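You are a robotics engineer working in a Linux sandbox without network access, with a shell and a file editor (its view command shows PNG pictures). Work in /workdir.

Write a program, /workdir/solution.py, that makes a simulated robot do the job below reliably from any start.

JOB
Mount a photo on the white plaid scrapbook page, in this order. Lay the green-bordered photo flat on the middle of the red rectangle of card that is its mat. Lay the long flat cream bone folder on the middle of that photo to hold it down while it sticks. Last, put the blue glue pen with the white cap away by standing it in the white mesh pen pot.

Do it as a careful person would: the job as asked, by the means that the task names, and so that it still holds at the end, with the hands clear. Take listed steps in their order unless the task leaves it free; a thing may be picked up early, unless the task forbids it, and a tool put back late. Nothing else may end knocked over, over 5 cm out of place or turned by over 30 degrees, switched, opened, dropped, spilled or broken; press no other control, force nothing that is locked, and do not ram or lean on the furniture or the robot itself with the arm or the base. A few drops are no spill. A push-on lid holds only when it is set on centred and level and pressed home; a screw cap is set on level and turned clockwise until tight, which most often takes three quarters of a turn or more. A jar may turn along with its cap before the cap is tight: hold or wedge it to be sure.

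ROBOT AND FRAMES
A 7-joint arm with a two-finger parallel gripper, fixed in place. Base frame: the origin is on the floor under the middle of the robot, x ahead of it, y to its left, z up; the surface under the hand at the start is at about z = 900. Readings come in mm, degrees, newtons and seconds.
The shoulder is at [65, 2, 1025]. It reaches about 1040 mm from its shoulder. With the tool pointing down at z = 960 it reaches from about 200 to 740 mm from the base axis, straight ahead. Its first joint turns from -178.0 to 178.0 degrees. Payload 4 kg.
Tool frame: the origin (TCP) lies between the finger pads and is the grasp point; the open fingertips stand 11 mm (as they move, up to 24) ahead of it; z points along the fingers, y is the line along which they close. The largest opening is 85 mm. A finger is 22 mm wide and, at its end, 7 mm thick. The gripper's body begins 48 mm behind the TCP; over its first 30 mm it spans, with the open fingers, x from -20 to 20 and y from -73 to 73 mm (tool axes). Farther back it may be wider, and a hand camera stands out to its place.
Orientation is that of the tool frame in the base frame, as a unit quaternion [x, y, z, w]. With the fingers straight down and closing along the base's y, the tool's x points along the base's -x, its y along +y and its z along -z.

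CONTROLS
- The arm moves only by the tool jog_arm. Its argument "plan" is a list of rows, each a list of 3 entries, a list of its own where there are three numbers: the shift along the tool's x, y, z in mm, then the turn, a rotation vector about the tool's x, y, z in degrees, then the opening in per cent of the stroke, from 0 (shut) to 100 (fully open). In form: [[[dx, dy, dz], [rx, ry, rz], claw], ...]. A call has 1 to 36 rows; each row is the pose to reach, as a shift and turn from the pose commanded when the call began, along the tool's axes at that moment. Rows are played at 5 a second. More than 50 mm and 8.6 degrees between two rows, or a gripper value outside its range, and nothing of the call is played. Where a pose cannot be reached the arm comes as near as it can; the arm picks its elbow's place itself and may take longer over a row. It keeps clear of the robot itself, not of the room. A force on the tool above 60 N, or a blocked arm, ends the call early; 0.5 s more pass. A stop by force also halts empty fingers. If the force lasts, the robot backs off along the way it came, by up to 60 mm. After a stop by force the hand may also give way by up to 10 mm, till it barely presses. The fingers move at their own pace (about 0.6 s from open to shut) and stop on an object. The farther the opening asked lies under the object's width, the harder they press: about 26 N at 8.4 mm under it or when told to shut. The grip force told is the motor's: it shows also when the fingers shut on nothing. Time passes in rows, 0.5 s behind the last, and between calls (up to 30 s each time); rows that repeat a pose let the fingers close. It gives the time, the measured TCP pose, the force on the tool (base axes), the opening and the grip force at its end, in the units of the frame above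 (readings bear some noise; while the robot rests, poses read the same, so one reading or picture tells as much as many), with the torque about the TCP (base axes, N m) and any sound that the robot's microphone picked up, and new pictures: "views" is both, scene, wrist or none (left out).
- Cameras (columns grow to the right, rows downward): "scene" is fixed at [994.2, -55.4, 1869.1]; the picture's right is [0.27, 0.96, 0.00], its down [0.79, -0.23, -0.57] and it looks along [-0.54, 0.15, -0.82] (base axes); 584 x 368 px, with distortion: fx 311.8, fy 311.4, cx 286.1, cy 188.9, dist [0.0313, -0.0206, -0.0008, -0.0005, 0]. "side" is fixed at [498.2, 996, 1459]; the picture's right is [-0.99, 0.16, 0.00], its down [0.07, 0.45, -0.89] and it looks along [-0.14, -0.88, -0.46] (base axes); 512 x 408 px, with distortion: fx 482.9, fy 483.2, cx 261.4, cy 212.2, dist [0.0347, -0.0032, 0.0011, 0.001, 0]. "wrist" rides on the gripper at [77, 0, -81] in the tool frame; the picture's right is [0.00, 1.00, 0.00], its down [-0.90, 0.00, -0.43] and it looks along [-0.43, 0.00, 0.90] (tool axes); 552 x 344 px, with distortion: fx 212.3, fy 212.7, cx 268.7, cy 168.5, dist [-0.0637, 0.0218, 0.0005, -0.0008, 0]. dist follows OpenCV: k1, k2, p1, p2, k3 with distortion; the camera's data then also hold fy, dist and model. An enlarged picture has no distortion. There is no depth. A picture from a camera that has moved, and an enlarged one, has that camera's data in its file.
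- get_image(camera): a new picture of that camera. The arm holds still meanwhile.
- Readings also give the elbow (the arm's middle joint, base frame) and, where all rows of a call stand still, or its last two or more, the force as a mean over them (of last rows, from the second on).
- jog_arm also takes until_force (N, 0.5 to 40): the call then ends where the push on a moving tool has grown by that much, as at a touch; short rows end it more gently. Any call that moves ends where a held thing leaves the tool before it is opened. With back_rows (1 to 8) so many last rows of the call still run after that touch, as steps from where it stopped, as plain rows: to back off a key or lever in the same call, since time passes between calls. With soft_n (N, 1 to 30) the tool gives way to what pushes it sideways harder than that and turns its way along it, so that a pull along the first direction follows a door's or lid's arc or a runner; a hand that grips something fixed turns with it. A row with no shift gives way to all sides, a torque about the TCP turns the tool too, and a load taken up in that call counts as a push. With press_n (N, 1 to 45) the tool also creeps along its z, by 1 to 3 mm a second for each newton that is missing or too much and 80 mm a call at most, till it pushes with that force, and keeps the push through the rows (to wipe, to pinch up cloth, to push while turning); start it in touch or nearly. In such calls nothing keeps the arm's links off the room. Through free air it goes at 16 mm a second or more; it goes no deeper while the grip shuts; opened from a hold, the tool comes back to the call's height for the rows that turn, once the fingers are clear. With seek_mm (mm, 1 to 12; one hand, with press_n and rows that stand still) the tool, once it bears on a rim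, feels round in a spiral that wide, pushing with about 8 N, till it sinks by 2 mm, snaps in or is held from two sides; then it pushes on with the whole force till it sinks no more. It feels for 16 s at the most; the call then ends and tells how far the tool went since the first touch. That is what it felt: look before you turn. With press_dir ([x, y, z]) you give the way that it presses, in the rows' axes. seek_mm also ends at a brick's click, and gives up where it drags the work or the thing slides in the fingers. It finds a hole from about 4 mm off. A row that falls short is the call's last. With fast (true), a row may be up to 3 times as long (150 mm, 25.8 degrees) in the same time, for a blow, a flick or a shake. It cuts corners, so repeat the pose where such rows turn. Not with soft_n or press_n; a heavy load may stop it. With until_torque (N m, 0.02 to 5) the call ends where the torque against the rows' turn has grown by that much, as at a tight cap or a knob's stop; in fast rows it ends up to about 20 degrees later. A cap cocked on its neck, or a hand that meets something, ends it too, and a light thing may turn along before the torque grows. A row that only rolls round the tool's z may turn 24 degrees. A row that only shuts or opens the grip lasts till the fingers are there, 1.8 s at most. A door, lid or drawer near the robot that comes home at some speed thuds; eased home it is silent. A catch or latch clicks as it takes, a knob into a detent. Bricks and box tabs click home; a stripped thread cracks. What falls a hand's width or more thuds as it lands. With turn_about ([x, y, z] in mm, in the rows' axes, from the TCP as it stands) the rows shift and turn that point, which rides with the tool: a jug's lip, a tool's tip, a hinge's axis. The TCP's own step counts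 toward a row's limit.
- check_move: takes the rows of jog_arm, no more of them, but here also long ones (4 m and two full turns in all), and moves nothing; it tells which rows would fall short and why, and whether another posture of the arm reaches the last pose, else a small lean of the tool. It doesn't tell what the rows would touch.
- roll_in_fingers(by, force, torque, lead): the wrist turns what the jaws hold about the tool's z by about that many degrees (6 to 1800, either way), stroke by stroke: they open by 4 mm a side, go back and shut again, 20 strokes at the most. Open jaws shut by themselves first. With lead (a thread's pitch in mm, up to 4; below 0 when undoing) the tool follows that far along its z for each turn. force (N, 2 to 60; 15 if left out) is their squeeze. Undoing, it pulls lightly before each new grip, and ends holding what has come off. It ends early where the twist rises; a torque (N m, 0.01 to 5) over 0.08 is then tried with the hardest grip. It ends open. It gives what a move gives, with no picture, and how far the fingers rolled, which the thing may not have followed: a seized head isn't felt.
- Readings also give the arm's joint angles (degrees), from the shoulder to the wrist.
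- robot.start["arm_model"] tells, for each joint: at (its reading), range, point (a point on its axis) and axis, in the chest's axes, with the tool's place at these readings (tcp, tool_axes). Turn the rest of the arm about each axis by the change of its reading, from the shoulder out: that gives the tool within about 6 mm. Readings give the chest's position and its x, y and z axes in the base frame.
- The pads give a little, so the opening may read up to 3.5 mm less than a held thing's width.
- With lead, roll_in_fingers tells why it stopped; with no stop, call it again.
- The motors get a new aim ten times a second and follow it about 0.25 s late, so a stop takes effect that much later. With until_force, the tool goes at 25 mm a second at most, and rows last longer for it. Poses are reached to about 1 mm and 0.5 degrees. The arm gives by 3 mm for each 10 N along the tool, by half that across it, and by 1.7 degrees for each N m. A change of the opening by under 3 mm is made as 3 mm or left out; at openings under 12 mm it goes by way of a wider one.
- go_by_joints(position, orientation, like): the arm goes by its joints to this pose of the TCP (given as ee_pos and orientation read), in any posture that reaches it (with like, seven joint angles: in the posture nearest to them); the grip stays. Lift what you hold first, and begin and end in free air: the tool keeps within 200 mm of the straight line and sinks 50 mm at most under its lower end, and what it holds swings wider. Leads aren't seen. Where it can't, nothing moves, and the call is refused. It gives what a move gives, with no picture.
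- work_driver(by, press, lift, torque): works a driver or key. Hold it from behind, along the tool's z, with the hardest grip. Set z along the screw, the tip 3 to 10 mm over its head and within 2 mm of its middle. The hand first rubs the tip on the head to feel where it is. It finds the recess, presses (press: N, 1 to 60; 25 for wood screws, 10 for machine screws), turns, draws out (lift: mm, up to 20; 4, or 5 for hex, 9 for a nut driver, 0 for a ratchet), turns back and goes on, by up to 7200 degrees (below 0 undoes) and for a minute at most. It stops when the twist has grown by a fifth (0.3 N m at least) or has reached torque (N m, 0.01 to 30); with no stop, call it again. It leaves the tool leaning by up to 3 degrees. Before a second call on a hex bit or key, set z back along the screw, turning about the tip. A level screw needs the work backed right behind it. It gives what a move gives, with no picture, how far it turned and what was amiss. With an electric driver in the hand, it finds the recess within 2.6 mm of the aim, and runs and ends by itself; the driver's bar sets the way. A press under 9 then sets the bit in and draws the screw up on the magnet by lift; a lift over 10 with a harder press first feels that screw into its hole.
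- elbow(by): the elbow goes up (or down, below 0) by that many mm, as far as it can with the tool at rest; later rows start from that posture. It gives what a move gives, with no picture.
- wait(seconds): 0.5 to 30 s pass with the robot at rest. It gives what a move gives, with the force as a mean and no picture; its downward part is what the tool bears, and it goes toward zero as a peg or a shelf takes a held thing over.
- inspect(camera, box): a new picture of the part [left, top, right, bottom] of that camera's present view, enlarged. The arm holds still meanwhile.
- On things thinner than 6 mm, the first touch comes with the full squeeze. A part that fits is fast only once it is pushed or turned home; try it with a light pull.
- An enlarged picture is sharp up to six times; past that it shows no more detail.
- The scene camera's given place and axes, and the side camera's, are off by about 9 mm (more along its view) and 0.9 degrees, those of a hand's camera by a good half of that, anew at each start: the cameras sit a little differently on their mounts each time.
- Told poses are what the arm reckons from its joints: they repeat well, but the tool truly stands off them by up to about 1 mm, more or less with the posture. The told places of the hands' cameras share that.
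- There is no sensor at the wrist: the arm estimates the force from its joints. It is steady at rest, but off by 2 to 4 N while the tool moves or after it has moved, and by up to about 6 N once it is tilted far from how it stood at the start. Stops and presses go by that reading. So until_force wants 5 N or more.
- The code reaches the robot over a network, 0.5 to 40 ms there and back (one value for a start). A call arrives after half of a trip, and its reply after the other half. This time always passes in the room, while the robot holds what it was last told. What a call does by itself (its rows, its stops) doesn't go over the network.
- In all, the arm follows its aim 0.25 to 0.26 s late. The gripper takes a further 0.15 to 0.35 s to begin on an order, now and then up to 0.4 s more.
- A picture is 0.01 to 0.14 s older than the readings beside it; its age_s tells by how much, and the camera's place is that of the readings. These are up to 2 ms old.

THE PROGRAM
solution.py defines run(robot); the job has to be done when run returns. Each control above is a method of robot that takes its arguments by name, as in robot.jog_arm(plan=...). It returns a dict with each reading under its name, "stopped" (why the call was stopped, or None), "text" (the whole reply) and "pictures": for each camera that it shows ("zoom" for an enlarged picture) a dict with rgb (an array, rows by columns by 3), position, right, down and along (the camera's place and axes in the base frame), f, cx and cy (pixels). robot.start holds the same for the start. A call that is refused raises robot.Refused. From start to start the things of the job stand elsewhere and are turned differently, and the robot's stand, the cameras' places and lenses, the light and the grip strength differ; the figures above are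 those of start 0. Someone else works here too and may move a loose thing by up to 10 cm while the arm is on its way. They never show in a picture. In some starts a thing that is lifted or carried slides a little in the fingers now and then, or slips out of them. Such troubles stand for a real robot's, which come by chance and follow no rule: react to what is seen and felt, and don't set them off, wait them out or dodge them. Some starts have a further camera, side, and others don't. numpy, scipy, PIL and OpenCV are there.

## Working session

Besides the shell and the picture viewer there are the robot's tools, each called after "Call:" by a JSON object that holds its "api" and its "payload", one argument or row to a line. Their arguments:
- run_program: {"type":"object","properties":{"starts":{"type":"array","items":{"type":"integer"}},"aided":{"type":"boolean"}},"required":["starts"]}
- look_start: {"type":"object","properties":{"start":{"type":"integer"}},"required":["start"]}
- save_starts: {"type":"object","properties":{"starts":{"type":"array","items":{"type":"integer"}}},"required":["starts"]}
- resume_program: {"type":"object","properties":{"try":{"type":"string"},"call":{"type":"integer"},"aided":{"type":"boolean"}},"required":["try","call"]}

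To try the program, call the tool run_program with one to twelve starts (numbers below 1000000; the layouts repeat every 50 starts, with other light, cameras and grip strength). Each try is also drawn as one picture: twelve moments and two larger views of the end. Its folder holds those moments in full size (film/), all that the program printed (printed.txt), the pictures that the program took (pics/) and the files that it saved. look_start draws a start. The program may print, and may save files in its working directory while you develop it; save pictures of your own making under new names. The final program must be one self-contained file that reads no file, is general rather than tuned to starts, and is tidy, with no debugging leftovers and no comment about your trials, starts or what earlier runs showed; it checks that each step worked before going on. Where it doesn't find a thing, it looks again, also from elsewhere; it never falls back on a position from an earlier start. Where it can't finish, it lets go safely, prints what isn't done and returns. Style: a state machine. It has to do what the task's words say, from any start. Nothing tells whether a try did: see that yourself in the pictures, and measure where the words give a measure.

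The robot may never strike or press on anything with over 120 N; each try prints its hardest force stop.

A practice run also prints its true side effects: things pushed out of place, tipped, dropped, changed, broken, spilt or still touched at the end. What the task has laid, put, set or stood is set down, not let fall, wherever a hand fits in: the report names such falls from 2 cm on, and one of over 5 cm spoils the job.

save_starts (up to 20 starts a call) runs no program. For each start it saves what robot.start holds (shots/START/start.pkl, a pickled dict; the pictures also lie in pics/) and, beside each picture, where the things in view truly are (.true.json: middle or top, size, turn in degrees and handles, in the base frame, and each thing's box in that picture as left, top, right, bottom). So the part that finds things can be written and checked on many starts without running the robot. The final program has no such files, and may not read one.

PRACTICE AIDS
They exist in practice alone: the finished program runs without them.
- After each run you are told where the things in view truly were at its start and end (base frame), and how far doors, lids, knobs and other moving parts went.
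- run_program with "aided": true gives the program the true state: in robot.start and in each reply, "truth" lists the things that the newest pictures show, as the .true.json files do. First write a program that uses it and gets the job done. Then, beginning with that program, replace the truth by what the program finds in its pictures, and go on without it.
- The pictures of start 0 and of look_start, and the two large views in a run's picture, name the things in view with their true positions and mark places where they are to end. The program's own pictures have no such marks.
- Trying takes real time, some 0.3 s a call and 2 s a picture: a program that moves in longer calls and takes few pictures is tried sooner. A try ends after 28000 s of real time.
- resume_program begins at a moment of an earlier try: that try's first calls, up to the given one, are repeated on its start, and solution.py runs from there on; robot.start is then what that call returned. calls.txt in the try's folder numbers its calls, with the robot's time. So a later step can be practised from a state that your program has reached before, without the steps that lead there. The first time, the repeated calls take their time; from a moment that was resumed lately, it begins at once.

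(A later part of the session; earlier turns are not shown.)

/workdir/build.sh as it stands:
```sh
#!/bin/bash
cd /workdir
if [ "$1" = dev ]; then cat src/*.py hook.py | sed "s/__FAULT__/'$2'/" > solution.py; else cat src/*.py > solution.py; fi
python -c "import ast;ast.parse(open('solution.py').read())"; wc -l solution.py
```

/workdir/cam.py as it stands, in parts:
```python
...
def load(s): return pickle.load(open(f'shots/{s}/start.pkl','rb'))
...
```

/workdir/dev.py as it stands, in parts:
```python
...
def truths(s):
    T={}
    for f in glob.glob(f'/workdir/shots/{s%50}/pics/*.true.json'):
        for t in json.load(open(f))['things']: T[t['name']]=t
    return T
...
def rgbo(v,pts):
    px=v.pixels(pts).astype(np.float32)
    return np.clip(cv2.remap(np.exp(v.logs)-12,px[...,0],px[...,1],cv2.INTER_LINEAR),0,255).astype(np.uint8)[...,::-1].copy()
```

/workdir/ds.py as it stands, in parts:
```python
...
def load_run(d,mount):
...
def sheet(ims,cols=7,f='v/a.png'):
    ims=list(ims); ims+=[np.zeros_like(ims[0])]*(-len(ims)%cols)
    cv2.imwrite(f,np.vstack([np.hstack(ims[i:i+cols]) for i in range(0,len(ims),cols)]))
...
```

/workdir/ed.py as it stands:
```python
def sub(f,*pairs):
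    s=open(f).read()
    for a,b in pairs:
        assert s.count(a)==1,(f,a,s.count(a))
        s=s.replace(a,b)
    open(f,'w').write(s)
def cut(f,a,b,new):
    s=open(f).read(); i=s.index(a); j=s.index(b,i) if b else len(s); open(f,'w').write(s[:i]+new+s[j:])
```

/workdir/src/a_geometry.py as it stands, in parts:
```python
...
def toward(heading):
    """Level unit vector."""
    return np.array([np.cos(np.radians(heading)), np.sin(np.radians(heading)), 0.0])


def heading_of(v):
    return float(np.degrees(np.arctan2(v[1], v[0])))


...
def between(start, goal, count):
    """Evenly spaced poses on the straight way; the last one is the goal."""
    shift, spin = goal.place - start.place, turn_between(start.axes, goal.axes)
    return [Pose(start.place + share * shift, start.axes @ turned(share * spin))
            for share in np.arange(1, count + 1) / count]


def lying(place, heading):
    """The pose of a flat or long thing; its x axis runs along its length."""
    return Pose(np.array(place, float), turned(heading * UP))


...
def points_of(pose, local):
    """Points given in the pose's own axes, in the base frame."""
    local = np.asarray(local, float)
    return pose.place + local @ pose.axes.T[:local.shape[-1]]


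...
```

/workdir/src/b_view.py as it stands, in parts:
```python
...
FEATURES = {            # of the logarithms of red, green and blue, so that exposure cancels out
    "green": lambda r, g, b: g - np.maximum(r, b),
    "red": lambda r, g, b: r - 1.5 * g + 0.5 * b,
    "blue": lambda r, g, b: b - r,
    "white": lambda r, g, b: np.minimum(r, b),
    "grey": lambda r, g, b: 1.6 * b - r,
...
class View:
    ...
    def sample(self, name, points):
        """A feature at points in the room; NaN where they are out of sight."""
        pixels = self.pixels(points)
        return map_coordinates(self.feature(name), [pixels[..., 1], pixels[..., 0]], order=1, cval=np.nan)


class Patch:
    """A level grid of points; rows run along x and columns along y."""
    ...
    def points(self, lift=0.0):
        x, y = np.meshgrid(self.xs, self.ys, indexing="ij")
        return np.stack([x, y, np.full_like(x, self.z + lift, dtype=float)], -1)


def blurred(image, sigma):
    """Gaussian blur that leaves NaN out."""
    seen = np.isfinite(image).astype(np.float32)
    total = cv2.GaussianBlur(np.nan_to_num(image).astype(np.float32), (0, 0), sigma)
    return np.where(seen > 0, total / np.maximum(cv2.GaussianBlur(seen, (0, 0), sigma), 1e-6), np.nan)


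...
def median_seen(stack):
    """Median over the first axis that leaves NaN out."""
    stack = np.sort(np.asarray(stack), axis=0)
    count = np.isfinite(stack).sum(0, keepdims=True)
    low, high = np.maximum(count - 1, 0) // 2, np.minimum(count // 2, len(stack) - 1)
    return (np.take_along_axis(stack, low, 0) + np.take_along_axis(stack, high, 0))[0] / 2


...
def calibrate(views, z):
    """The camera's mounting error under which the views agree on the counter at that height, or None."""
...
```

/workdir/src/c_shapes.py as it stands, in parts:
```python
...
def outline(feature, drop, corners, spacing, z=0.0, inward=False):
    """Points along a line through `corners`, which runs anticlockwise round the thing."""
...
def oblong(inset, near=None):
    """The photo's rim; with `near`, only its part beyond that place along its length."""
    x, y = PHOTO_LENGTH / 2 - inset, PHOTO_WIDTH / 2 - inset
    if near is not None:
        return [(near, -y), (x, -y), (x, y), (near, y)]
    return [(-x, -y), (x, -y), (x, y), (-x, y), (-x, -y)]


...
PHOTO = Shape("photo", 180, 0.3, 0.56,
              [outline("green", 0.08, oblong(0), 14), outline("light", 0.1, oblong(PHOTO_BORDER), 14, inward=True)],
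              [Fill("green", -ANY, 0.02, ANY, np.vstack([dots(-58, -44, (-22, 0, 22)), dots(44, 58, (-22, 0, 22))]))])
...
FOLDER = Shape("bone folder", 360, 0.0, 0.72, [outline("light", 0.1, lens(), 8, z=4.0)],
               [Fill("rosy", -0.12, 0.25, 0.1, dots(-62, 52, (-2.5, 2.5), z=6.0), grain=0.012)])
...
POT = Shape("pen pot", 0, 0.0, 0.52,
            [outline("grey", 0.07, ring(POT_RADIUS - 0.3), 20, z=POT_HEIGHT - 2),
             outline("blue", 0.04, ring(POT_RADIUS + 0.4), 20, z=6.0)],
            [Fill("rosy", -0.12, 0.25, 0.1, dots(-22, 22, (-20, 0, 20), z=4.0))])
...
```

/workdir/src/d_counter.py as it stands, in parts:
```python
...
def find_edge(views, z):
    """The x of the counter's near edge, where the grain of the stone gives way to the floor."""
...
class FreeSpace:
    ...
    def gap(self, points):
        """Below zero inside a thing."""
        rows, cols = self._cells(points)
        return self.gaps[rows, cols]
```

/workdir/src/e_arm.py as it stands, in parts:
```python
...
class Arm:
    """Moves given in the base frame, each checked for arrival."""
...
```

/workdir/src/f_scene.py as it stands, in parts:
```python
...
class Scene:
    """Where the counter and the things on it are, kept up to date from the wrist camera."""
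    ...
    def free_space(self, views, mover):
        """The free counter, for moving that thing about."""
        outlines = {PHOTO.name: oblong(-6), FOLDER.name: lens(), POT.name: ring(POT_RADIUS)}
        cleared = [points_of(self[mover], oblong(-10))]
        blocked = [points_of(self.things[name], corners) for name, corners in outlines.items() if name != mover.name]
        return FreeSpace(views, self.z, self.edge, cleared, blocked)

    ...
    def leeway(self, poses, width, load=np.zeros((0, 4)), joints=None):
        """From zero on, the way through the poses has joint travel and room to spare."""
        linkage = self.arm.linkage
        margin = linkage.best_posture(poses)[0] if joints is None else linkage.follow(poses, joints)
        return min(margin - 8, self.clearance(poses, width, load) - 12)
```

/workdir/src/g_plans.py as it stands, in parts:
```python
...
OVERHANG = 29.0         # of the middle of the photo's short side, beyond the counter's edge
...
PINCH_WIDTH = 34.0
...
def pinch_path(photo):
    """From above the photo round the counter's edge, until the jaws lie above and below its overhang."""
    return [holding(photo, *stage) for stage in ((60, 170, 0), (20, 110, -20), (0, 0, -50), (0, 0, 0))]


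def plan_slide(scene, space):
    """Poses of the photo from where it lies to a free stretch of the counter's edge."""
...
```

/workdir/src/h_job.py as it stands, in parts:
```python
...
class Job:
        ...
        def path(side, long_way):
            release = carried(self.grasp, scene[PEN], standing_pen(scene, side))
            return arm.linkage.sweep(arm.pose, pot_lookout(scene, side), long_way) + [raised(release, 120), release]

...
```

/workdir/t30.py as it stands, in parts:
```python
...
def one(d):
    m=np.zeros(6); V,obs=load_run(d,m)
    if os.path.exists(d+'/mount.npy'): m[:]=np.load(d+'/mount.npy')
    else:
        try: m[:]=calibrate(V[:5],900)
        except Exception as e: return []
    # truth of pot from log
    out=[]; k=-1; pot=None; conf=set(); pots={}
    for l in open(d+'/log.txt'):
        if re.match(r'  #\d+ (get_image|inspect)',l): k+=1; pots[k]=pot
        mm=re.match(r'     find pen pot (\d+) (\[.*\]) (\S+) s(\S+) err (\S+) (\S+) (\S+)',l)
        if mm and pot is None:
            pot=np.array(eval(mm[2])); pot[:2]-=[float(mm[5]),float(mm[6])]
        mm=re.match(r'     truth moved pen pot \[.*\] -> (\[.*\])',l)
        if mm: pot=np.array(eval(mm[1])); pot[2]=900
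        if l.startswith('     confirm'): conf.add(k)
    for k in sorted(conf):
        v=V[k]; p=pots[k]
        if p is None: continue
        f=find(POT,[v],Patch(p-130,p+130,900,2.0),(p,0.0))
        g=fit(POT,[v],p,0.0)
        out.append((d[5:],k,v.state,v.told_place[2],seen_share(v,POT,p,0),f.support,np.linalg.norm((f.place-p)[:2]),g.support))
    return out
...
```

```bash
cd /workdir && cat > t31.py <<'EOF'
import glob,re,numpy as np
for d in sorted(glob.glob('runs/0*_start*')):
    try: L=open(d+'/log.txt').read().splitlines()
    except: continue
    st='';acc={}
    for l in L:
        if l and l[0]!=' ': st=l
        m=re.match(r'     truth moved (.*?) (\[.*?\]) -> (\[.*?\])',l)
        if m:
            n=m[1]; own={'green matted photo':('SLIDE_PHOTO','CARRY_PHOTO','LAY_PHOTO'),'bone folder':('LAY_FOLDER',),'glue pen':('REST_PEN','STAND_PEN','PUT_PEN_BACK','CHECK_PEN')}.get(n,())
            if st in own: continue
            acc.setdefault((n,st),np.zeros(3)); acc[n,st]+=np.array(eval(m[3]))-eval(m[2])
    for k,v in acc.items():
        if np.linalg.norm(v)>4: print(d[5:],k,v)
EOF
python t31.py; ls runs | wc -l; ls runs/015_start30
```

```text
010_start12 ('pen pot', 'PICK_FOLDER') [86. 29.  0.]
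010_start15 ('bone folder', 'PICK_FOLDER') [-28. -66.   0.]
010_start4 ('bone folder', 'SLIDE_PHOTO') [-6.  2.  0.]
011_start4 ('bone folder', 'SLIDE_PHOTO') [-6.  2.  0.]
011_start6 ('red matted photo', 'LAY_PHOTO') [ 1. -5.  0.]
012_start9 ('bone folder', 'PICK_FOLDER') [-42. -83.   0.]
013_start20 ('bone folder', 'PICK_FOLDER') [ 46. -72.   0.]
014_start27 ('bone folder', 'PICK_FOLDER') [-54. -51.   0.]
014_start28 ('bone folder', 'PICK_FOLDER') [ 39. -54.   0.]
014_start29 ('bone folder', 'PICK_FOLDER') [ 33. -58.   0.]
014_start75 ('bone folder', 'PICK_FOLDER') [-11. -85.   0.]
015_start32 ('bone folder', 'PICK_FOLDER') [59. 22.  0.]
015_start34 ('bone folder', 'PICK_FOLDER') [ 11. -92.   0.]
015_start39 ('bone folder', 'PICK_FOLDER') [ 5. 71.  0.]
016_start12 ('green matted photo', 'PINCH_PHOTO') [54. 29.  2.]
016_start4 ('bone folder', 'SLIDE_PHOTO') [-6.  2.  0.]
016_start4 ('green matted photo', 'PINCH_PHOTO') [53. 34. -1.]
018_start1 ('bone folder', 'PICK_FOLDER') [ 327. -296.    2.]
018_start1 ('red matted photo', 'PICK_FOLDER') [-3.  3.  0.]
018_start2 ('bone folder', 'PICK_FOLDER') [ 407. -336.    3.]
018_start2 ('red matted photo', 'PICK_FOLDER') [-4.  3.  0.]
018_start2 ('green matted photo', 'PICK_FOLDER') [-4.  4.  0.]
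018_start3 ('bone folder', 'PICK_FOLDER') [ 357. -344.    3.]
018_start3 ('green matted photo', 'PICK_FOLDER') [-1.  4.  0.]
019_start2 ('pen pot', 'PICK_FOLDER') [ -5. -53.   0.]
019_start2 ('bone folder', 'PICK_FOLDER') [ 414. -339.    3.]
019_start55 ('bone folder', 'PICK_FOLDER') [ 450. -326.    3.]
019_start57 ('bone folder', 'PICK_FOLDER') [ 430. -283.    3.]
024_start62 ('pen pot', 'PICK_FOLDER') [ 15. -52.   0.]
76
calls.txt
film
film.png
log.txt
mount.npy
pics
printed.txt
solution.py
```

```bash
cd /workdir && ./build.sh dev late && sed -n 36,44p runs/024_start62/calls.txt | cut -c1-160
```

```text
1486 solution.py
36 89.3 s jog_arm
37 91.5 s jog_arm
38 93.2 s jog_arm
39 98.6 s go_by_joints
40 98.6 s get_image
41 101.8 s go_by_joints
42 101.9 s get_image
43 109.2 s go_by_joints
44 110.7 s jog_arm
```

Call:
{"api": "resume_program", "payload": {
  "try": "024_start62",
  "call": 40,
  "aided": true
}}

```text
start 62: the program ran to its end; ended at 332 s after 132 calls; force stops 0; side effects: none; picture: runs/026_start62/film.png
truly, at the start (base frame, mm): green matted photo middle [370.0, 30.0, 900.0], its own corners [[321.0, 97.0, 900.0], [330.0, -43.0, 900.0], [419.0, -37.0, 900.0], [410.0, 103.0, 900.0]], 100% lying open; red matted photo middle [735.0, 45.0, 903.0], its own corners [[692.0, -26.0, 903.0], [817.0, 36.0, 903.0], [778.0, 116.0, 903.0], [652.0, 54.0, 903.0]], 100% lying open; bone folder middle [267.0, 316.0, 903.0], turned 92.0 degrees; glue pen middle [732.0, -247.0, 909.0], turned -84.0 degrees; pen pot middle [358.0, 324.0, 949.0], turned -49.0 degrees; journaling card middle [650.0, 410.0, 900.0], its own corners [[617.0, 463.0, 900.0], [608.0, 363.0, 900.0], [684.0, 357.0, 900.0], [692.0, 456.0, 900.0]], 100%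 lying open
truly, at the end (base frame, mm): green matted photo middle [732.0, 44.0, 904.0], its own corners [[775.0, 115.0, 904.0], [649.0, 52.0, 904.0], [689.0, -27.0, 904.0], [814.0, 35.0, 904.0]], 100% lying open; red matted photo middle [734.0, 44.0, 903.0], its own corners [[691.0, -27.0, 903.0], [817.0, 35.0, 903.0], [777.0, 115.0, 903.0], [652.0, 53.0, 903.0]], 100% lying open; bone folder middle [736.0, 47.0, 907.0], turned -153.0 degrees; glue pen middle [367.0, 250.0, 965.0], turned -1.0 degrees; pen pot middle [368.0, 272.0, 949.0], turned -48.0 degrees; pen cap middle [367.0, 240.0, 1012.0], turned -1.0 degrees; rubber roller middle [530.0, 610.0, 916.0], turned to 0.0 degrees (shut 0.0, open 360.0); top drawer middle [457.0, 400.0, 779.0], slid to 0.0 (shut 0.0, open 475.0); journaling card middle [650.0, 410.0, 900.0], its own corners [[617.0, 463.0, 900.0], [608.0, 363.0, 900.0], [684.0, 357.0, 900.0], [692.0, 456.0, 900.0]], 100% lying open; brayer roller middle [601.0, 609.0, 910.0], turned -90.0 degrees
truly, parts that move: tape gun cover turns from 0 (shut) to 120 (open) degrees: -0 at the start, -0 to -0 on the way, -0 at the end; tape gun trigger slides from 0 (shut) to 6 (open) mm: -0 at the start, -0 to -0 on the way, -0 at the end; tape gun roller turns from 0 (shut) to 360 (open) degrees: 0 at the start, 0 to 0 on the way, 0 at the end; rubber roller turns from 0 (shut) to 360 (open) degrees: 0 at the start, 0 to 0 on the way, 0 at the end; top drawer slides from 0 (shut) to 475 (open) mm: 0 at the start, 0 to 0 on the way, 0 at the end; left cupboard door turns from 0 (shut) to 108 (open) degrees: 0 at the start, 0 to 0 on the way, 0 at the end; second drawer slides from 0 (shut) to 475 (open) mm: 0 at the start, 0 to 0 on the way, 0 at the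 end; embosser lever turns from 0 (shut) to 30 (open) degrees: -0 at the start, -0 to -0 on the way, -0 at the end
PICK_FOLDER: the pen pot seemed to have moved
LAY_FOLDER: stopped in row 29: the held thing left the tool; the commanded pose is now the measured one
LAY_FOLDER: stopped in row 11: the held thing left the tool; the commanded pose is now the measured one
All done.
```

```bash
cd /workdir && python s.py 026; grep -n -A32 -m1 "^PICK_FOLDER" runs/026_start62/log.txt | cut -c1-170; grep -n -B3 -A22 "EXC Setback('stopped in row 29" runs/026_start62/log.txt | cut -c1-200
```

```text
026_start62 cP pF pF lF cF pF lF cF pF lF cF fN pN rN fN tc sN cN
      find red mat 5 [276.9, -403.1, 903.4] 5.3 s0.39 err -458.1 -448.1 -21.1
     pF truth moved pen pot [358.0, 324.0, 949.0] -> [367.0, 277.0, 949.0] -48.0 0
     pF truth moved pen pot [367.0, 277.0, 949.0] -> [368.0, 272.0, 949.0] -48.0 0
     pF find pen pot 1 [366.8, 290.3, 900.0] -0.0 s0.52 err -1.2 18.3 -0.0
     pF EXC Setback('the pen pot seemed to have moved')
     lF EXC Setback('stopped in row 29: the held thing left the tool; the commanded pose is now the measured one')
     lF EXC Setback('stopped in row 11: the held thing left the tool; the commanded pose is now the measured one')
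     pF truth moved bone folder [705.0, 124.0, 905.0] -> [704.0, 127.0, 906.0] -173.0 0
     lF INHAND bone folder [-10.   -0.7  21.8] -> [-7.2 -0.9 24.6]
20:PICK_FOLDER
21-  #13 go_by t138 [237.9, 275.9, 1089.7] F [0.7, -0.2, 1.0] w 85.3 q [54, -15, -1, 116, -1, 53, 1]  
22-  #14 get_image
23-     find bone folder 1 [266.2, 317.8, 900.0] 92.5 s1.00 err -0.8 1.8 0.5
24-     find pen pot 1 [358.9, 325.8, 900.0] -0.0 s0.65 err 0.9 1.8 -0.0
25-  #15 go_by t144 [268.5, 262.6, 1090.1] F [-0.7, -0.7, -0.4] w 85.3 q [43, -4, 2, 104, -12, 71, 54]  
26-  #16 jog_a2 t146 [268.5, 262.6, 1090.1] F [-0.8, -0.6, -0.4] w 42.0 q [43, -4, 2, 104, -12, 71, 54]  
27-     truth moved pen pot [358.0, 324.0, 949.0] -> [367.0, 277.0, 949.0] -48.0 0
28-  #17 jog_a3 t147 [268.5, 261.4, 1031.9] F [0.0, 0.5, -0.2] w 42.0 q [42, -2, 2, 113, -13, 59, 57]  
29-     truth moved pen pot [367.0, 277.0, 949.0] -> [368.0, 272.0, 949.0] -48.0 0
30-  #18 get_image
31-     confirm bone folder [266.6, 317.2, 900.0] 92.4 s1.00 err -0.4 1.2 0.4
32-     find pen pot 1 [366.8, 290.3, 900.0] -0.0 s0.52 err -1.2 18.3 -0.0
33-  #19 jog_a4 t148 [268.6, 261.5, 1090.8] F [1.0, -1.1, -1.8] w 42.0 q [42, -4, 1, 104, -12, 70, 55]  
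34-  #20 jog_a2 t150 [268.6, 261.5, 1089.9] F [0.5, -1.2, -0.9] w 84.7 q [42, -4, 1, 104, -12, 70, 55]  
35-  #21 go_by t154 [325.2, 289.2, 1089.4] F [-0.2, -1.2, 0.6] w 84.7 q [45, -5, -1, 109, 0, 51, 0]  
36-  #22 get_image
37-     find pen pot 1 [367.9, 271.9, 900.0] -0.0 s0.91 err -0.1 -0.1 -0.0
38-  EXC Setback('the pen pot seemed to have moved')
39-PICK_FOLDER
40-  #23 go_by t155 [238.5, 275.5, 1089.8] F [1.6, 0.3, -0.6] w 84.7 q [54, -15, -1, 116, 0, 53, 0]  
41-  #24 get_image
42-     find bone folder 1 [266.3, 317.1, 900.0] 92.4 s1.00 err -0.7 1.1 0.4
43-     find pen pot 1 [369.5, 272.1, 900.0] 0.0 s0.62 err 1.5 0.1 0.0
44-  #25 go_by t165 [266.1, 327.7, 1089.9] F [-0.4, 1.0, 1.4] w 84.7 q [63, 19, 0, 76, 7, 97, -150]  
45-  #26 jog_a2 t167 [266.1, 327.7, 1090.0] F [-0.5, 0.9, 1.5] w 42.0 q [63, 19, 0, 76, 7, 97, -150]  
46-  #27 jog_a3 t168 [265.6, 328.2, 1031.5] F [-0.4, 0.6, 0.6] w 42.0 q [64, 21, 0, 84, 7, 87, -152]  
47-  #28 get_image
48-     confirm bone folder [266.3, 317.6, 900.0] 92.5 s1.00 err -0.7 1.6 0.5
49-     find pen pot 1 [369.7, 272.9, 900.0] 0.0 s0.63 err 1.7 0.9 0.0
50-  #29 jog_a2 t169 [265.8, 327.4, 998.0] F [1.1, 0.8, 1.6] w 42.0 q [63, 22, 0, 88, 7, 81, -152]  
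51-  #30 get_image
52-     confirm bone folder [266.7, 317.8, 900.0] 92.4 s1.00 err -0.3 1.8 0.4
60-LAY_FOLDER
61-     truth moved bone folder [266.0, 316.0, 903.0] -> [645.0, 191.0, 905.0] 168.0 0
62-  #36 jog_a35 t181 [669.0, 168.2, 1059.4] F [-0.7, 1.3, 0.3] w 0.0 q [14, 36, -8, 55, 11, 75, -28] stopped in row 29: the held thing left the tool; the commanded pose is now the measured one 
63:  EXC Setback('stopped in row 29: the held thing left the tool; the commanded pose is now the measured one')
64-  #37 jog_a2 t182 [669.1, 168.1, 1059.6] F [-0.3, 0.1, -0.1] w 29.9 q [14, 36, -8, 55, 11, 75, -28]  
65-  #38 jog_a4 t184 [669.0, 168.3, 1090.1] F [0.4, -1.4, 1.0] w 29.9 q [14, 36, -8, 50, 11, 81, -27]  
66-CHECK_FOLDER
67-  #39 jog_a2 t185 [669.0, 168.2, 1090.1] F [0.0, -0.8, 0.7] w 85.3 q [14, 36, -8, 49, 11, 81, -27]  
68-  #40 go_by t188 [620.7, 154.5, 1090.7] F [0.7, 0.2, -1.2] w 85.3 q [14, 19, 0, 79, 0, 55, 0]  
69-  #41 get_image
70-     find bone folder 1 [644.0, 192.1, 900.0] 168.0 s0.98 err -1.0 1.1 -0.0
71-     find photo 1 [732.7, 45.1, 903.7] 26.3 s0.93 err 0.7 0.1 -0.1
72-PICK_FOLDER
73-  #42 go_by t189 [595.9, 176.4, 1089.9] F [1.6, -0.6, 1.7] w 85.3 q [17, 17, -1, 83, 1, 54, -1]  
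74-  #43 get_image
75-     find bone folder 1 [644.0, 191.9, 900.0] 168.0 s1.00 err -1.0 0.9 0.0
76-  #44 go_by t192 [633.3, 194.1, 1090.1] F [0.2, 0.7, 1.1] w 85.3 q [23, 32, 1, 56, 8, 78, -35]  
77-  #45 jog_a2 t193 [633.3, 194.2, 1089.9] F [0.0, 0.7, 1.2] w 42.3 q [23, 32, 1, 56, 8, 78, -35]  
78-  #46 jog_a3 t194 [633.4, 194.1, 1031.7] F [0.1, 1.0, 2.2] w 42.3 q [23, 32, 1, 66, 8, 68, -36]  
79-  #47 get_image
80-     confirm bone folder [642.9, 191.7, 900.0] 167.9 s0.98 err -2.1 0.7 -0.1
81-  #48 jog_a2 t195 [633.4, 193.8, 997.2] F [0.2, 0.0, 2.1] w 42.3 q [23, 33, 1, 70, 8, 63, -37]  
82-  #49 get_image
83-     confirm bone folder [641.9, 192.0, 900.0] 167.9 s0.98 err -3.1 1.0 -0.1
84-  #50 jog_a5 t197 [649.3, 191.2, 933.2] F [-1.0, 0.2, 1.2] w 42.3 q [22, 38, 1, 73, 8, 55, -37]  
85-  #51 jog_a14 t199 [648.5, 191.9, 927.4] F [-0.4, -0.2, 2.9] w 42.3 q [22, 39, 1, 74, 8, 54, -37] stopped in row 8: the force on the tool changed by as much as was asked; the commanded pose now lie
```

View /workdir/runs/026_start62/film.png

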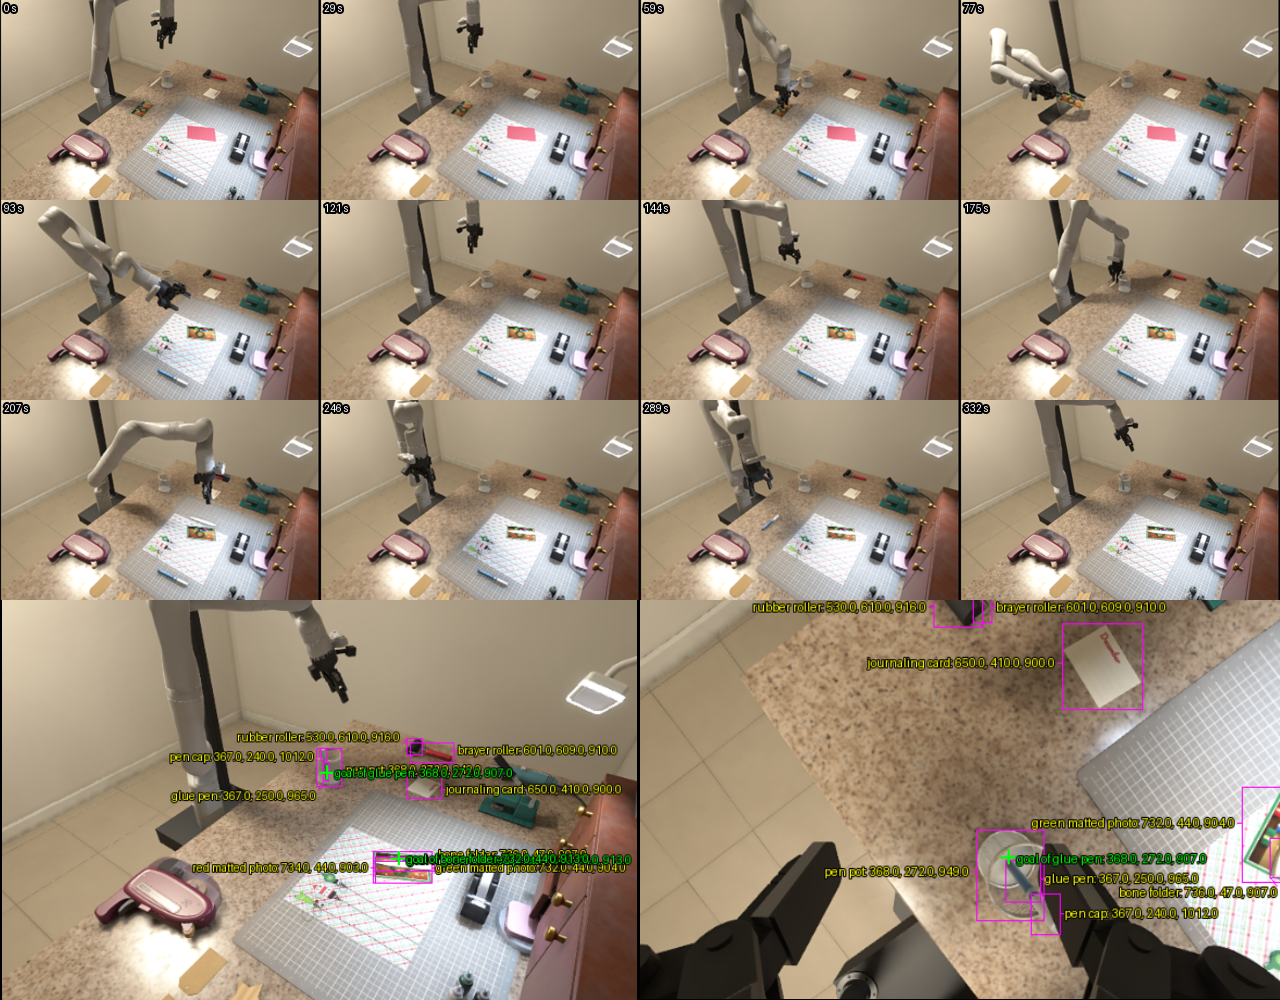

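```bash
cd /workdir && ./build.sh && awk 'length>120{print FILENAME": "FNR": "length}' src/*.py; python -m pyflakes solution.py 2>&1 | head; python - <<'EOF'
import ast,re
s=open('/workdir/solution.py').read(); t=ast.parse(s)
names=[]
for n in ast.walk(t):
    if isinstance(n,(ast.FunctionDef,ast.ClassDef)): names.append(n.name)
for n in t.body:
    if isinstance(n,ast.Assign):
        for x in ast.walk(n.targets[0]):
            if isinstance(x,ast.Name): names.append(x.id)
    if isinstance(n,(ast.Import,ast.ImportFrom)): names+= [a.asname or a.name for a in n.names]
for n in ast.walk(t):
    if isinstance(n,ast.Attribute) and isinstance(n.ctx,ast.Store): names.append(n.attr)
print([n for n in set(names) if len(re.findall(r'\b'+n+r'\b',s))<2])
for f in ('green','red','blue','white','grey','light','rosy','tan'): print(f,s.count('"%s"'%f),end='; ')
print(); print(re.findall(r'.*\.force\b.*',s))
EOF
```

```text
1363 solution.py
src/e_arm.py: 39: 123
src/h_job.py: 122: 125
python3.13: No module named pyflakes
['check_folder', 'put_pen_back', 'take_cap', 'FOLDER_WIDTH', 'pinch_photo', 'carry_photo', 'rest_pen', 'slide_photo', 'lay_photo', 'pick_pen', 'check_pen', '__getitem__', 'find_pen', 'pick_folder', '__setitem__', 'check_photo', 'lay_folder', 'stand_pen']
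green 6; red 3; blue 8; white 2; grey 2; light 5; rosy 4; tan 2; 
['        self.force = np.array(reply["contact_force"], float)']
```

```bash
cd /workdir && cat > t32.py <<'EOF'
import json,glob,numpy as np
for n in range(40):
    fs=glob.glob(f'shots/{n}/pics/*.true.json')
    T={}
    for f in fs:
        j=json.load(open(f))
        for t in (j if isinstance(j,list) else j.get('things',j.get('truth',[]))): T[t['name']]=t
    g=lambda k:np.array(T[k]['centre'][:2]) if k in T else np.array([np.nan]*2)
    p=g('green matted photo')
    print(n,p,'folder',g('bone folder')-p,T.get('bone folder',{}).get('yaw'),'pot',g('pen pot')-p, 'pen',g('glue pen')-p,T.get('glue pen',{}).get('yaw'))
EOF
python t32.py; grep -n -A22 -m1 "^SLIDE_PHOTO" runs/016_start4/log.txt | cut -c1-170
```

```text
0 [370.  80.] folder [ 28. 324.] -169.0 pot [-115.  222.] pen [ 362. -277.] -84.0
1 [320.  80.] folder [ 13. 220.] 88.0 pot [-82. 199.] pen [ 362. -277.] -84.0
2 [370. -20.] folder [-70. 259.] -89.0 pot [  9. 315.] pen [ 362. -277.] -84.0
3 [320. -20.] folder [-17. 264.] 47.0 pot [-81. 410.] pen [ 362. -277.] -84.0
4 [320. -20.] folder [-142.   54.] -86.0 pot [-14. 206.] pen [ 362. -277.] -84.0
5 [370.  30.] folder [-105.  243.] 40.0 pot [ 61. 304.] pen [ 362. -277.] -84.0
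6 [320.  30.] folder [ 46. 271.] 26.0 pot [ 22. 466.] pen [ 362. -277.] -84.0
7 [320.  30.] folder [-88. 200.] -29.0 pot [-107.  462.] pen [ 362. -277.] -84.0
8 [320.  30.] folder [-97. 167.] 147.0 pot [-53. 392.] pen [ 362. -277.] -84.0
9 [320.  30.] folder [-35. 169.] 23.0 pot [-72. 380.] pen [ 362. -277.] -84.0
10 [370. 180.] folder [-149.  260.] -90.0 pot [-12. 329.] pen [ 362. -277.] -84.0
11 [320.  30.] folder [-95. 149.] 75.0 pot [-87. 365.] pen [ 362. -277.] -84.0
12 [370.  30.] folder [-103.  286.] 92.0 pot [-12. 294.] pen [ 362. -277.] -84.0
13 [320. -20.] folder [-112.  119.] 55.0 pot [ 66. 277.] pen [ 362. -277.] -84.0
14 [370.  30.] folder [ 27. 113.] 14.0 pot [-119.  453.] pen [ 362. -277.] -84.0
15 [370. -20.] folder [27. 91.] 180.0 pot [-58. 267.] pen [ 362. -277.] -84.0
16 [320. -20.] folder [-81. 261.] -95.0 pot [ 37. 252.] pen [ 362. -277.] -84.0
17 [320. -20.] folder [-78. 124.] 10.0 pot [-96. 314.] pen [ 362. -277.] -84.0
18 [320.  30.] folder [ 56. 163.] -100.0 pot [ 23. 360.] pen [ 362. -277.] -84.0
19 [320.  30.] folder [-18. 132.] 29.0 pot [ 27. 392.] pen [ 362. -277.] -84.0
20 [320.  80.] folder [-66. 103.] -170.0 pot [-27. 382.] pen [ 362. -277.] -84.0
21 [370.  30.] folder [-130.  238.] -90.0 pot [ 24. 194.] pen [ 362. -277.] -84.0
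22 [320.  30.] folder [-67. 140.] -133.0 pot [ 38. 381.] pen [ 362. -277.] -84.0
23 [370. -20.] folder [ 30. 162.] 1.0 pot [-111.  213.] pen [ 362. -277.] -84.0
24 [320.  80.] folder [-57. 221.] -94.0 pot [ 12. 427.] pen [ 362. -277.] -84.0
25 [320.  30.] folder [-36. 248.] -19.0 pot [-91. 386.] pen [ 362. -277.] -84.0
26 [320. -20.] folder [ 64. 182.] 127.0 pot [-46. 372.] pen [ 362. -277.] -84.0
27 [320. -20.] folder [ 69. 111.] 18.0 pot [-80. 394.] pen [ 362. -277.] -84.0
28 [320.  30.] folder [-135.  178.] -103.0 pot [  2. 432.] pen [ 362. -277.] -84.0
29 [320.  30.] folder [-93. 327.] 123.0 pot [ 36. 266.] pen [ 362. -277.] -84.0
30 [320.  80.] folder [-99.  27.] 96.0 pot [-62. 294.] pen [ 362. -277.] -84.0
31 [320. -20.] folder [-80. 222.] -24.0 pot [ 45. 453.] pen [ 362. -277.] -84.0
32 [320.  30.] folder [-13. 234.] -49.0 pot [-44. 423.] pen [ 362. -277.] -84.0
33 [320.  30.] folder [-39. 163.] 152.0 pot [ -9. 423.] pen [ 362. -277.] -84.0
34 [370.  30.] folder [-92.  83.] -110.0 pot [-94. 274.] pen [ 362. -277.] -84.0
35 [370.  30.] folder [-48. 281.] 157.0 pot [ 36. 499.] pen [ 362. -277.] -84.0
36 [320. -20.] folder [ 86. 373.] -20.0 pot [ 71. 499.] pen [ 362. -277.] -84.0
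37 [370.  30.] folder [-137.  164.] 91.0 pot [-39. 481.] pen [ 362. -277.] -84.0
38 [320.  80.] folder [-87.  58.] 76.0 pot [-27. 426.] pen [ 362. -277.] -84.0
39 [320.  30.] folder [ 91. 146.] -63.0 pot [-58. 477.] pen [ 362. -277.] -84.0
21:SLIDE_PHOTO
22-  #13 go_by t42 [271.6, -16.3, 1090.0] F [0.5, 1.8, 1.1] w 85.2 q [-3, -33, 0, 124, 0, 64, 0]  
23-  #14 get_image
24-     find photo 1 [321.1, -19.6, 900.3] -85.9 s0.93 err 1.1 0.4 0.4
25-     find bone folder 1 [521.7, -19.7, 900.0] -132.6 s0.45 err 343.7 -53.7 -46.6
26-     find pen pot 1 [306.4, 189.2, 900.0] 0.0 s0.77 err 0.4 3.2 0.0
27-  #15 go_by t45 [319.0, 5.4, 1093.2] F [-0.9, -0.2, 2.3] w 85.2 q [0, -7, -1, 104, 0, 82, 3]  
28-  #16 jog_a2 t47 [319.1, 5.2, 1093.6] F [-0.5, -0.2, 2.2] w 34.5 q [0, -7, -1, 104, 0, 82, 3]  
29-  #17 jog_a3 t48 [319.6, 5.4, 1003.2] F [0.5, -0.7, 1.1] w 34.5 q [0, -3, -1, 118, 0, 65, 3]  
30-  #18 get_image
31-     confirm photo [321.4, -19.7, 900.3] 94.1 s0.98 err 1.4 0.3 0.4
32-     find pen pot 1 [304.3, 190.8, 900.0] 0.0 s0.62 err -1.7 4.8 0.0
33-  #19 jog_a4 t50 [318.6, 5.2, 935.9] F [-1.7, -0.7, 1.0] w 34.5 q [0, 2, -1, 127, 0, 50, 2]  
34-  #20 jog_a17 t52 [318.7, 5.0, 924.5] F [0.3, 0.6, 1.7] w 34.5 q [0, 3, -1, 128, 0, 47, 2] stopped in row 11: the force on the tool changed by as much as was asked; th
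35-  #21 get_image
36-     confirm photo [321.5, -20.6, 900.3] 94.2 s1.00 err 1.5 -0.6 0.1
37-     truth moved green matted photo [320.0, -20.0, 900.0] -> [196.0, -75.0, 900.0] None None
38-     truth moved bone folder [178.0, 34.0, 903.0] -> [172.0, 36.0, 903.0] -94.0 0
39-  #22 jog_a17 t56 [216.5, -62.5, 924.4] F [0.7, 2.9, 7.8] w 34.8 q [-13, -10, 7, 140, 1, 48, -40]  
40-  #23 jog_a6 t58 [214.7, -62.7, 981.8] F [-0.5, 0.4, 1.2] w 34.5 q [-13, -16, 6, 132, 2, 63, -41]  
41-  #24 jog_a4 t59 [215.1, -62.7, 1035.3] F [-0.4, -0.1, 1.0] w 34.5 q [-13, -19, 5, 123, 2, 75, -41]  
42-PINCH_PHOTO
43-  #25 get_image
```

```bash
cd /workdir && cat dev.py | head -40; cat t22.py | head -50
```

```text
import glob,json,os,time,sys
src=''.join(open(f).read() for f in sorted(glob.glob('/workdir/src/*.py')))
exec(src)
from cam import loadpic
def truths(s):
    T={}
    for f in glob.glob(f'/workdir/shots/{s%50}/pics/*.true.json'):
        for t in json.load(open(f))['things']: T[t['name']]=t
    return T
def getviews(run,mount,width=0):
    fs=sorted(glob.glob(run+'/pics/*wrist.png')+glob.glob(run+'/pics/*zoom.png'))
    return [View(loadpic(f),mount,85 if '000_' in f else width) for f in fs]
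def rgbo(v,pts):
    px=v.pixels(pts).astype(np.float32)
    return np.clip(cv2.remap(np.exp(v.logs)-12,px[...,0],px[...,1],cv2.INTER_LINEAR),0,255).astype(np.uint8)[...,::-1].copy()
from dev import *
R=[]
for s in range(40):
    T=truths(s); f=np.array(T['bone folder']['centre'][:2]); p=np.array(T['pen pot']['centre'][:2]); ph=np.array(T['green matted photo']['centre'][:2])
    R.append((np.linalg.norm(f-p),s,np.linalg.norm(ph-p),np.linalg.norm(ph-f)))
print(' '.join('%d:(%.0f %.0f %.0f)'%(s,a,b,c) for a,s,b,c in sorted(R)))
```

```bash
cd /workdir && cat > t33.py <<'EOF'
from ds import *
import pickle
class R: pass
def mk(d,s):
    m=np.load(d+'/mount.npy'); V,obs=load_run(d,m)
    r=R(); r.start=pickle.load(open(f'shots/{s}/start.pkl','rb'))
    arm=Arm(r); sc=Scene(arm); sc.mount=m; sc.survey_views=V[:5]; sc.edge=find_edge(V[:5],900)
    T=truths(s)
    sc[PHOTO]=lying([*T['green matted photo']['centre'][:2],900.3],94)
    sc[FOLDER]=lying([*T['bone folder']['centre'][:2],900],T['bone folder']['yaw']+180)
    sc[POT]=lying([*T['pen pot']['centre'][:2],900],0)
    return sc,V
def draw(sc,V,sp,route):
    P=Patch((60,-420),(520,300),900,1.0); g=P.points()
    im=np.nanmedian([np.where((np.isfinite(v.sample('light',g)))[...,None],rgbo(v,g),np.nan) for v in V[:5]],0); im=np.nan_to_num(im).astype(np.uint8)
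    im[sp.gap(g)<0,2]=255
    for k,ph in enumerate([route[0]]+[p for a,b in zip(route,route[1:]) for p in between(a,b,3)]):
        c=points_of(ph,oblong(0))[:,:2]-[60,-420]; cv2.polylines(im,[c[:,::-1].astype(np.int32)],True,(255,255,0),1)
    return im
if __name__=='__main__':
    sc,V=mk('runs/016_start4',4); sp=sc.free_space(V[:5]+[V[6]],PHOTO)
    route=plan_slide(sc,sp); print([(p.place.round(),round(heading_of(p.axes[:,0]))) for p in route],sc.edge)
    rim = outline("green", 0, oblong(0), 12).points
    for h in (0,10,20,30,40):
        print(h,' '.join('%d:%.0f/%.0f'%(y,sp.gap(points_of(g,rim)).min(),sc.leeway(pinch_path(g),PINCH_WIDTH)) for y in range(-220,-60,20) for g in [lying([sc.edge-OVERHANG,y,900.3]+70*toward(h),h)]))
    cv2.imwrite('v/a.png',draw(sc,V,sp,route))
EOF
python t33.py 2>&1 | grep -v Warn
```

```text
  im=np.nanmedian([np.where((np.isfinite(v.sample('light',g)))[...,None],rgbo(v,g),np.nan) for v in V[:5]],0); im=np.nan_to_num(im).astype(np.uint8)
[(array([320., -20., 900.]), 94), (array([379., -58., 900.]), 20), (array([198., -96., 900.]), 20)] 161.0
0 -220:-6/14 -200:3/12 -180:-6/10 -160:-6/8 -140:-6/-8 -120:-3/-28 -100:12/-47 -80:-6/-65
10 -220:-4/14 -200:-3/15 -180:-10/15 -160:-12/13 -140:-7/10 -120:7/-10 -100:3/-29 -80:-6/-47
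20 -220:7/10 -200:-7/11 -180:-9/12 -160:-9/13 -140:-6/13 -120:9/8 -100:-3/-11 -80:-7/-29
30 -220:3/5 -200:-8/7 -180:-12/9 -160:-10/10 -140:-3/11 -120:-6/10 -100:-9/6 -80:-9/-13
40 -220:-3/-0 -200:-7/2 -180:-10/5 -160:-6/7 -140:-3/9 -120:-9/10 -100:-12/8 -80:-13/4
```

View /workdir/v/a.png

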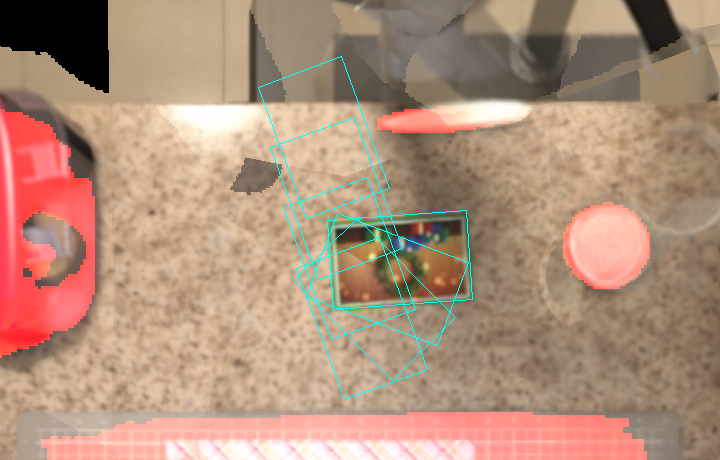

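```bash
cd /workdir && cat > t34.py <<'EOF'
from t33 import *
import warnings; warnings.simplefilter('ignore')
def layers_of(views,z,edge):
    patch = Patch((edge - 120, -450), (edge + 480, 650), z, 3.0); grid=patch.points()
    near = (grid[..., 0] > edge + 10) & (grid[..., 0] < edge + 300); L=[]
    for view in views:
        tints = np.stack([blurred(view.sample(name, grid), 1.3) for name in ("rosy", "tan")], -1)
        tints[np.linalg.norm(grid - view.told_place, axis=-1) > 520] = np.nan
        if np.isfinite(tints[near]).sum() > 6000: L.append(np.linalg.norm(tints - median_seen(tints[near]), axis=-1))
    return grid,L
ims=[]
for d in ['016_start4','015_start30','015_start38','015_start34','019_start57','024_start52']:
    s=int(d.split('start')[1])%50; sc,V=mk('runs/'+d,s); views=V[:5]+[V[6]]
    grid,L=layers_of(views,900,sc.edge)
    im=np.nan_to_num(np.nanmedian([np.where((np.isfinite(v.sample('light',grid)))[...,None],rgbo(v,grid),np.nan) for v in views],0)).astype(np.uint8)
    row=[im]
    for val in (median_seen(L),np.fmin.reduce(L)):
        t=(~(val<0.12)&(grid[...,0]>sc.edge+6)).astype(np.uint8); t=cv2.morphologyEx(t,cv2.MORPH_OPEN,np.ones((3,3),np.uint8))
        o=im.copy(); o[t>0]=(255,0,0); row.append(o)
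    ims.append(np.hstack(row)[25:])
cv2.imwrite('v/a.png',np.vstack(ims))
EOF
python t34.py
```

```text
Traceback (most recent call last):
  File "/workdir/t34.py", line 13, in <module>
    s=int(d.split('start')[1])%50; sc,V=mk('runs/'+d,s); views=V[:5]+[V[6]]
                                        ~~^^^^^^^^^^^^^
  File "/workdir/t33.py", line 5, in mk
    m=np.load(d+'/mount.npy'); V,obs=load_run(d,m)
FileNotFoundError: [Errno 2] No such file or directory: 'runs/019_start57/mount.npy'
```

View /workdir/v/a.png

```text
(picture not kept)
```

```bash
cd /workdir && python - <<'EOF'
from ed import *
sub('t33.py',("    m=np.load(d+'/mount.npy'); V,obs=load_run(d,m)\n","    m=np.zeros(6); V,obs=load_run(d,m)\n    if not os.path.exists(d+'/mount.npy'): np.save(d+'/mount.npy',calibrate(V[:5],900))\n    m[:]=np.load(d+'/mount.npy')\n"))
EOF
python t34.py
```

```text
(no output)
```

View /workdir/v/a.png

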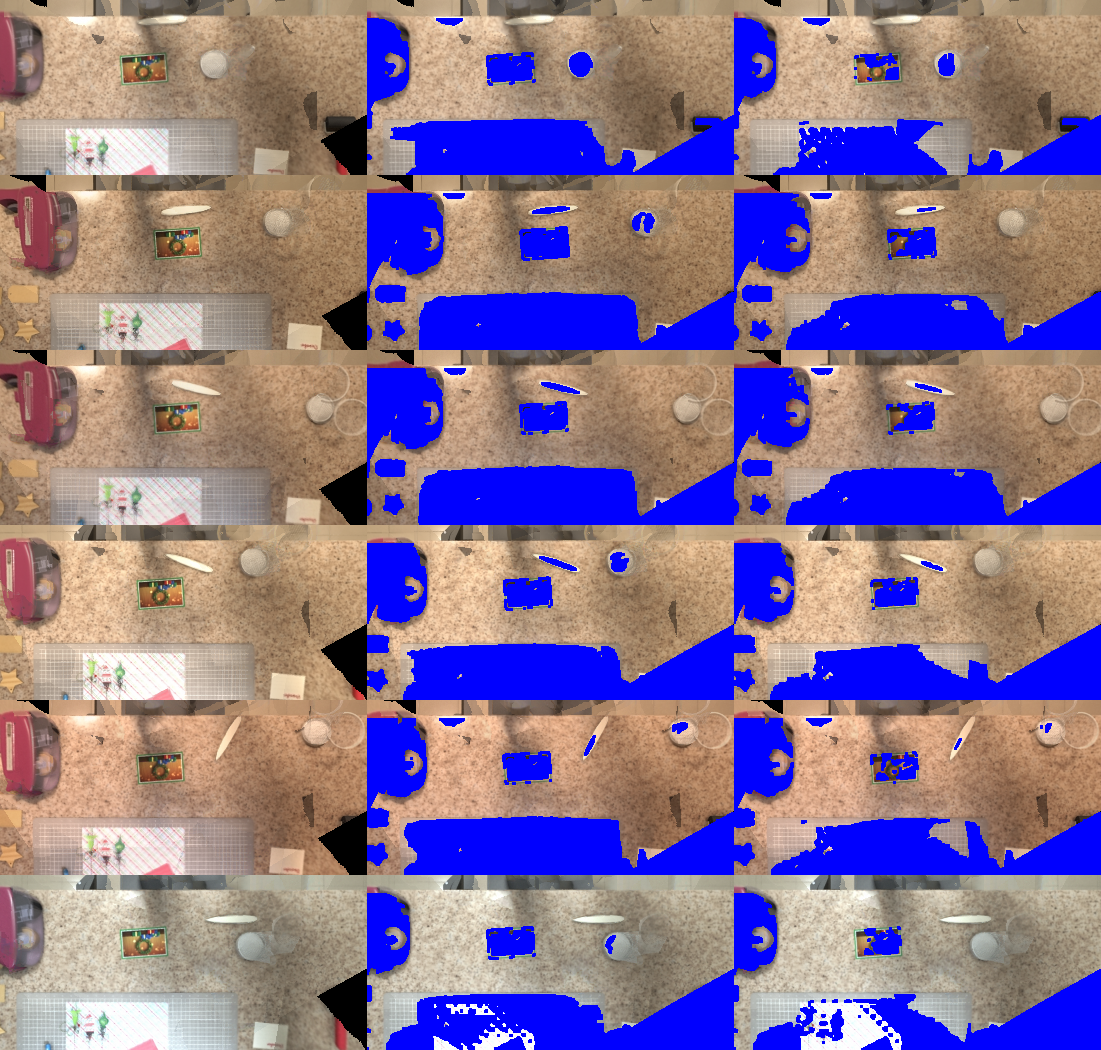

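```bash
cd /workdir && cat > t34.py <<'EOF'
from t33 import *
import warnings; warnings.simplefilter('ignore')
FEATURES['peak']=lambda r,g,b: np.maximum(r,b)
def taken_of(views,z,edge,new):
    patch = Patch((edge - 120, -450), (edge + 480, 650), z, 3.0); grid=patch.points()
    near = (grid[..., 0] > edge + 10) & (grid[..., 0] < edge + 300); L=[]
    for view in views:
        tints = np.stack([blurred(view.sample(name, grid), 1.3) for name in ("rosy", "tan")], -1)
        tints[np.linalg.norm(grid - view.told_place, axis=-1) > 520] = np.nan
        if np.isfinite(tints[near]).sum() > 6000:
            d=np.linalg.norm(tints - median_seen(tints[near]), axis=-1)
            if new: d=d*~(blurred(view.sample('peak',grid),1.3)>np.log(255))
            L.append(d)
    t=(~(median_seen(L)<0.12)&(grid[...,0]>edge+6)).astype(np.uint8); t=cv2.morphologyEx(t,cv2.MORPH_OPEN,np.ones((3,3),np.uint8))
    if new:
        lab=cv2.connectedComponents(1-t,connectivity=4)[1]; t=lab!=lab[0,0]
    return grid,t
ims=[]
for d in ['016_start4','015_start30','015_start38','015_start34','019_start57','024_start52','015_start31','015_start32','015_start33','015_start35','015_start36','015_start39']:
    s=int(d.split('start')[1])%50; sc,V=mk('runs/'+d,s); views=V[:5]+[V[6]]
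    row=[]
    for new in (0,1):
        grid,t=taken_of(views,900,sc.edge,new)
        im=np.nan_to_num(np.nanmedian([np.where((np.isfinite(v.sample('light',grid)))[...,None],rgbo(v,grid),np.nan) for v in views],0)).astype(np.uint8)
        o=im.copy(); o[t>0]=(255,0,0); row.append(o)
    ims.append(np.hstack(row)[25:])
sheet(ims,2)
EOF
python t34.py
```

```text
(no output)
```

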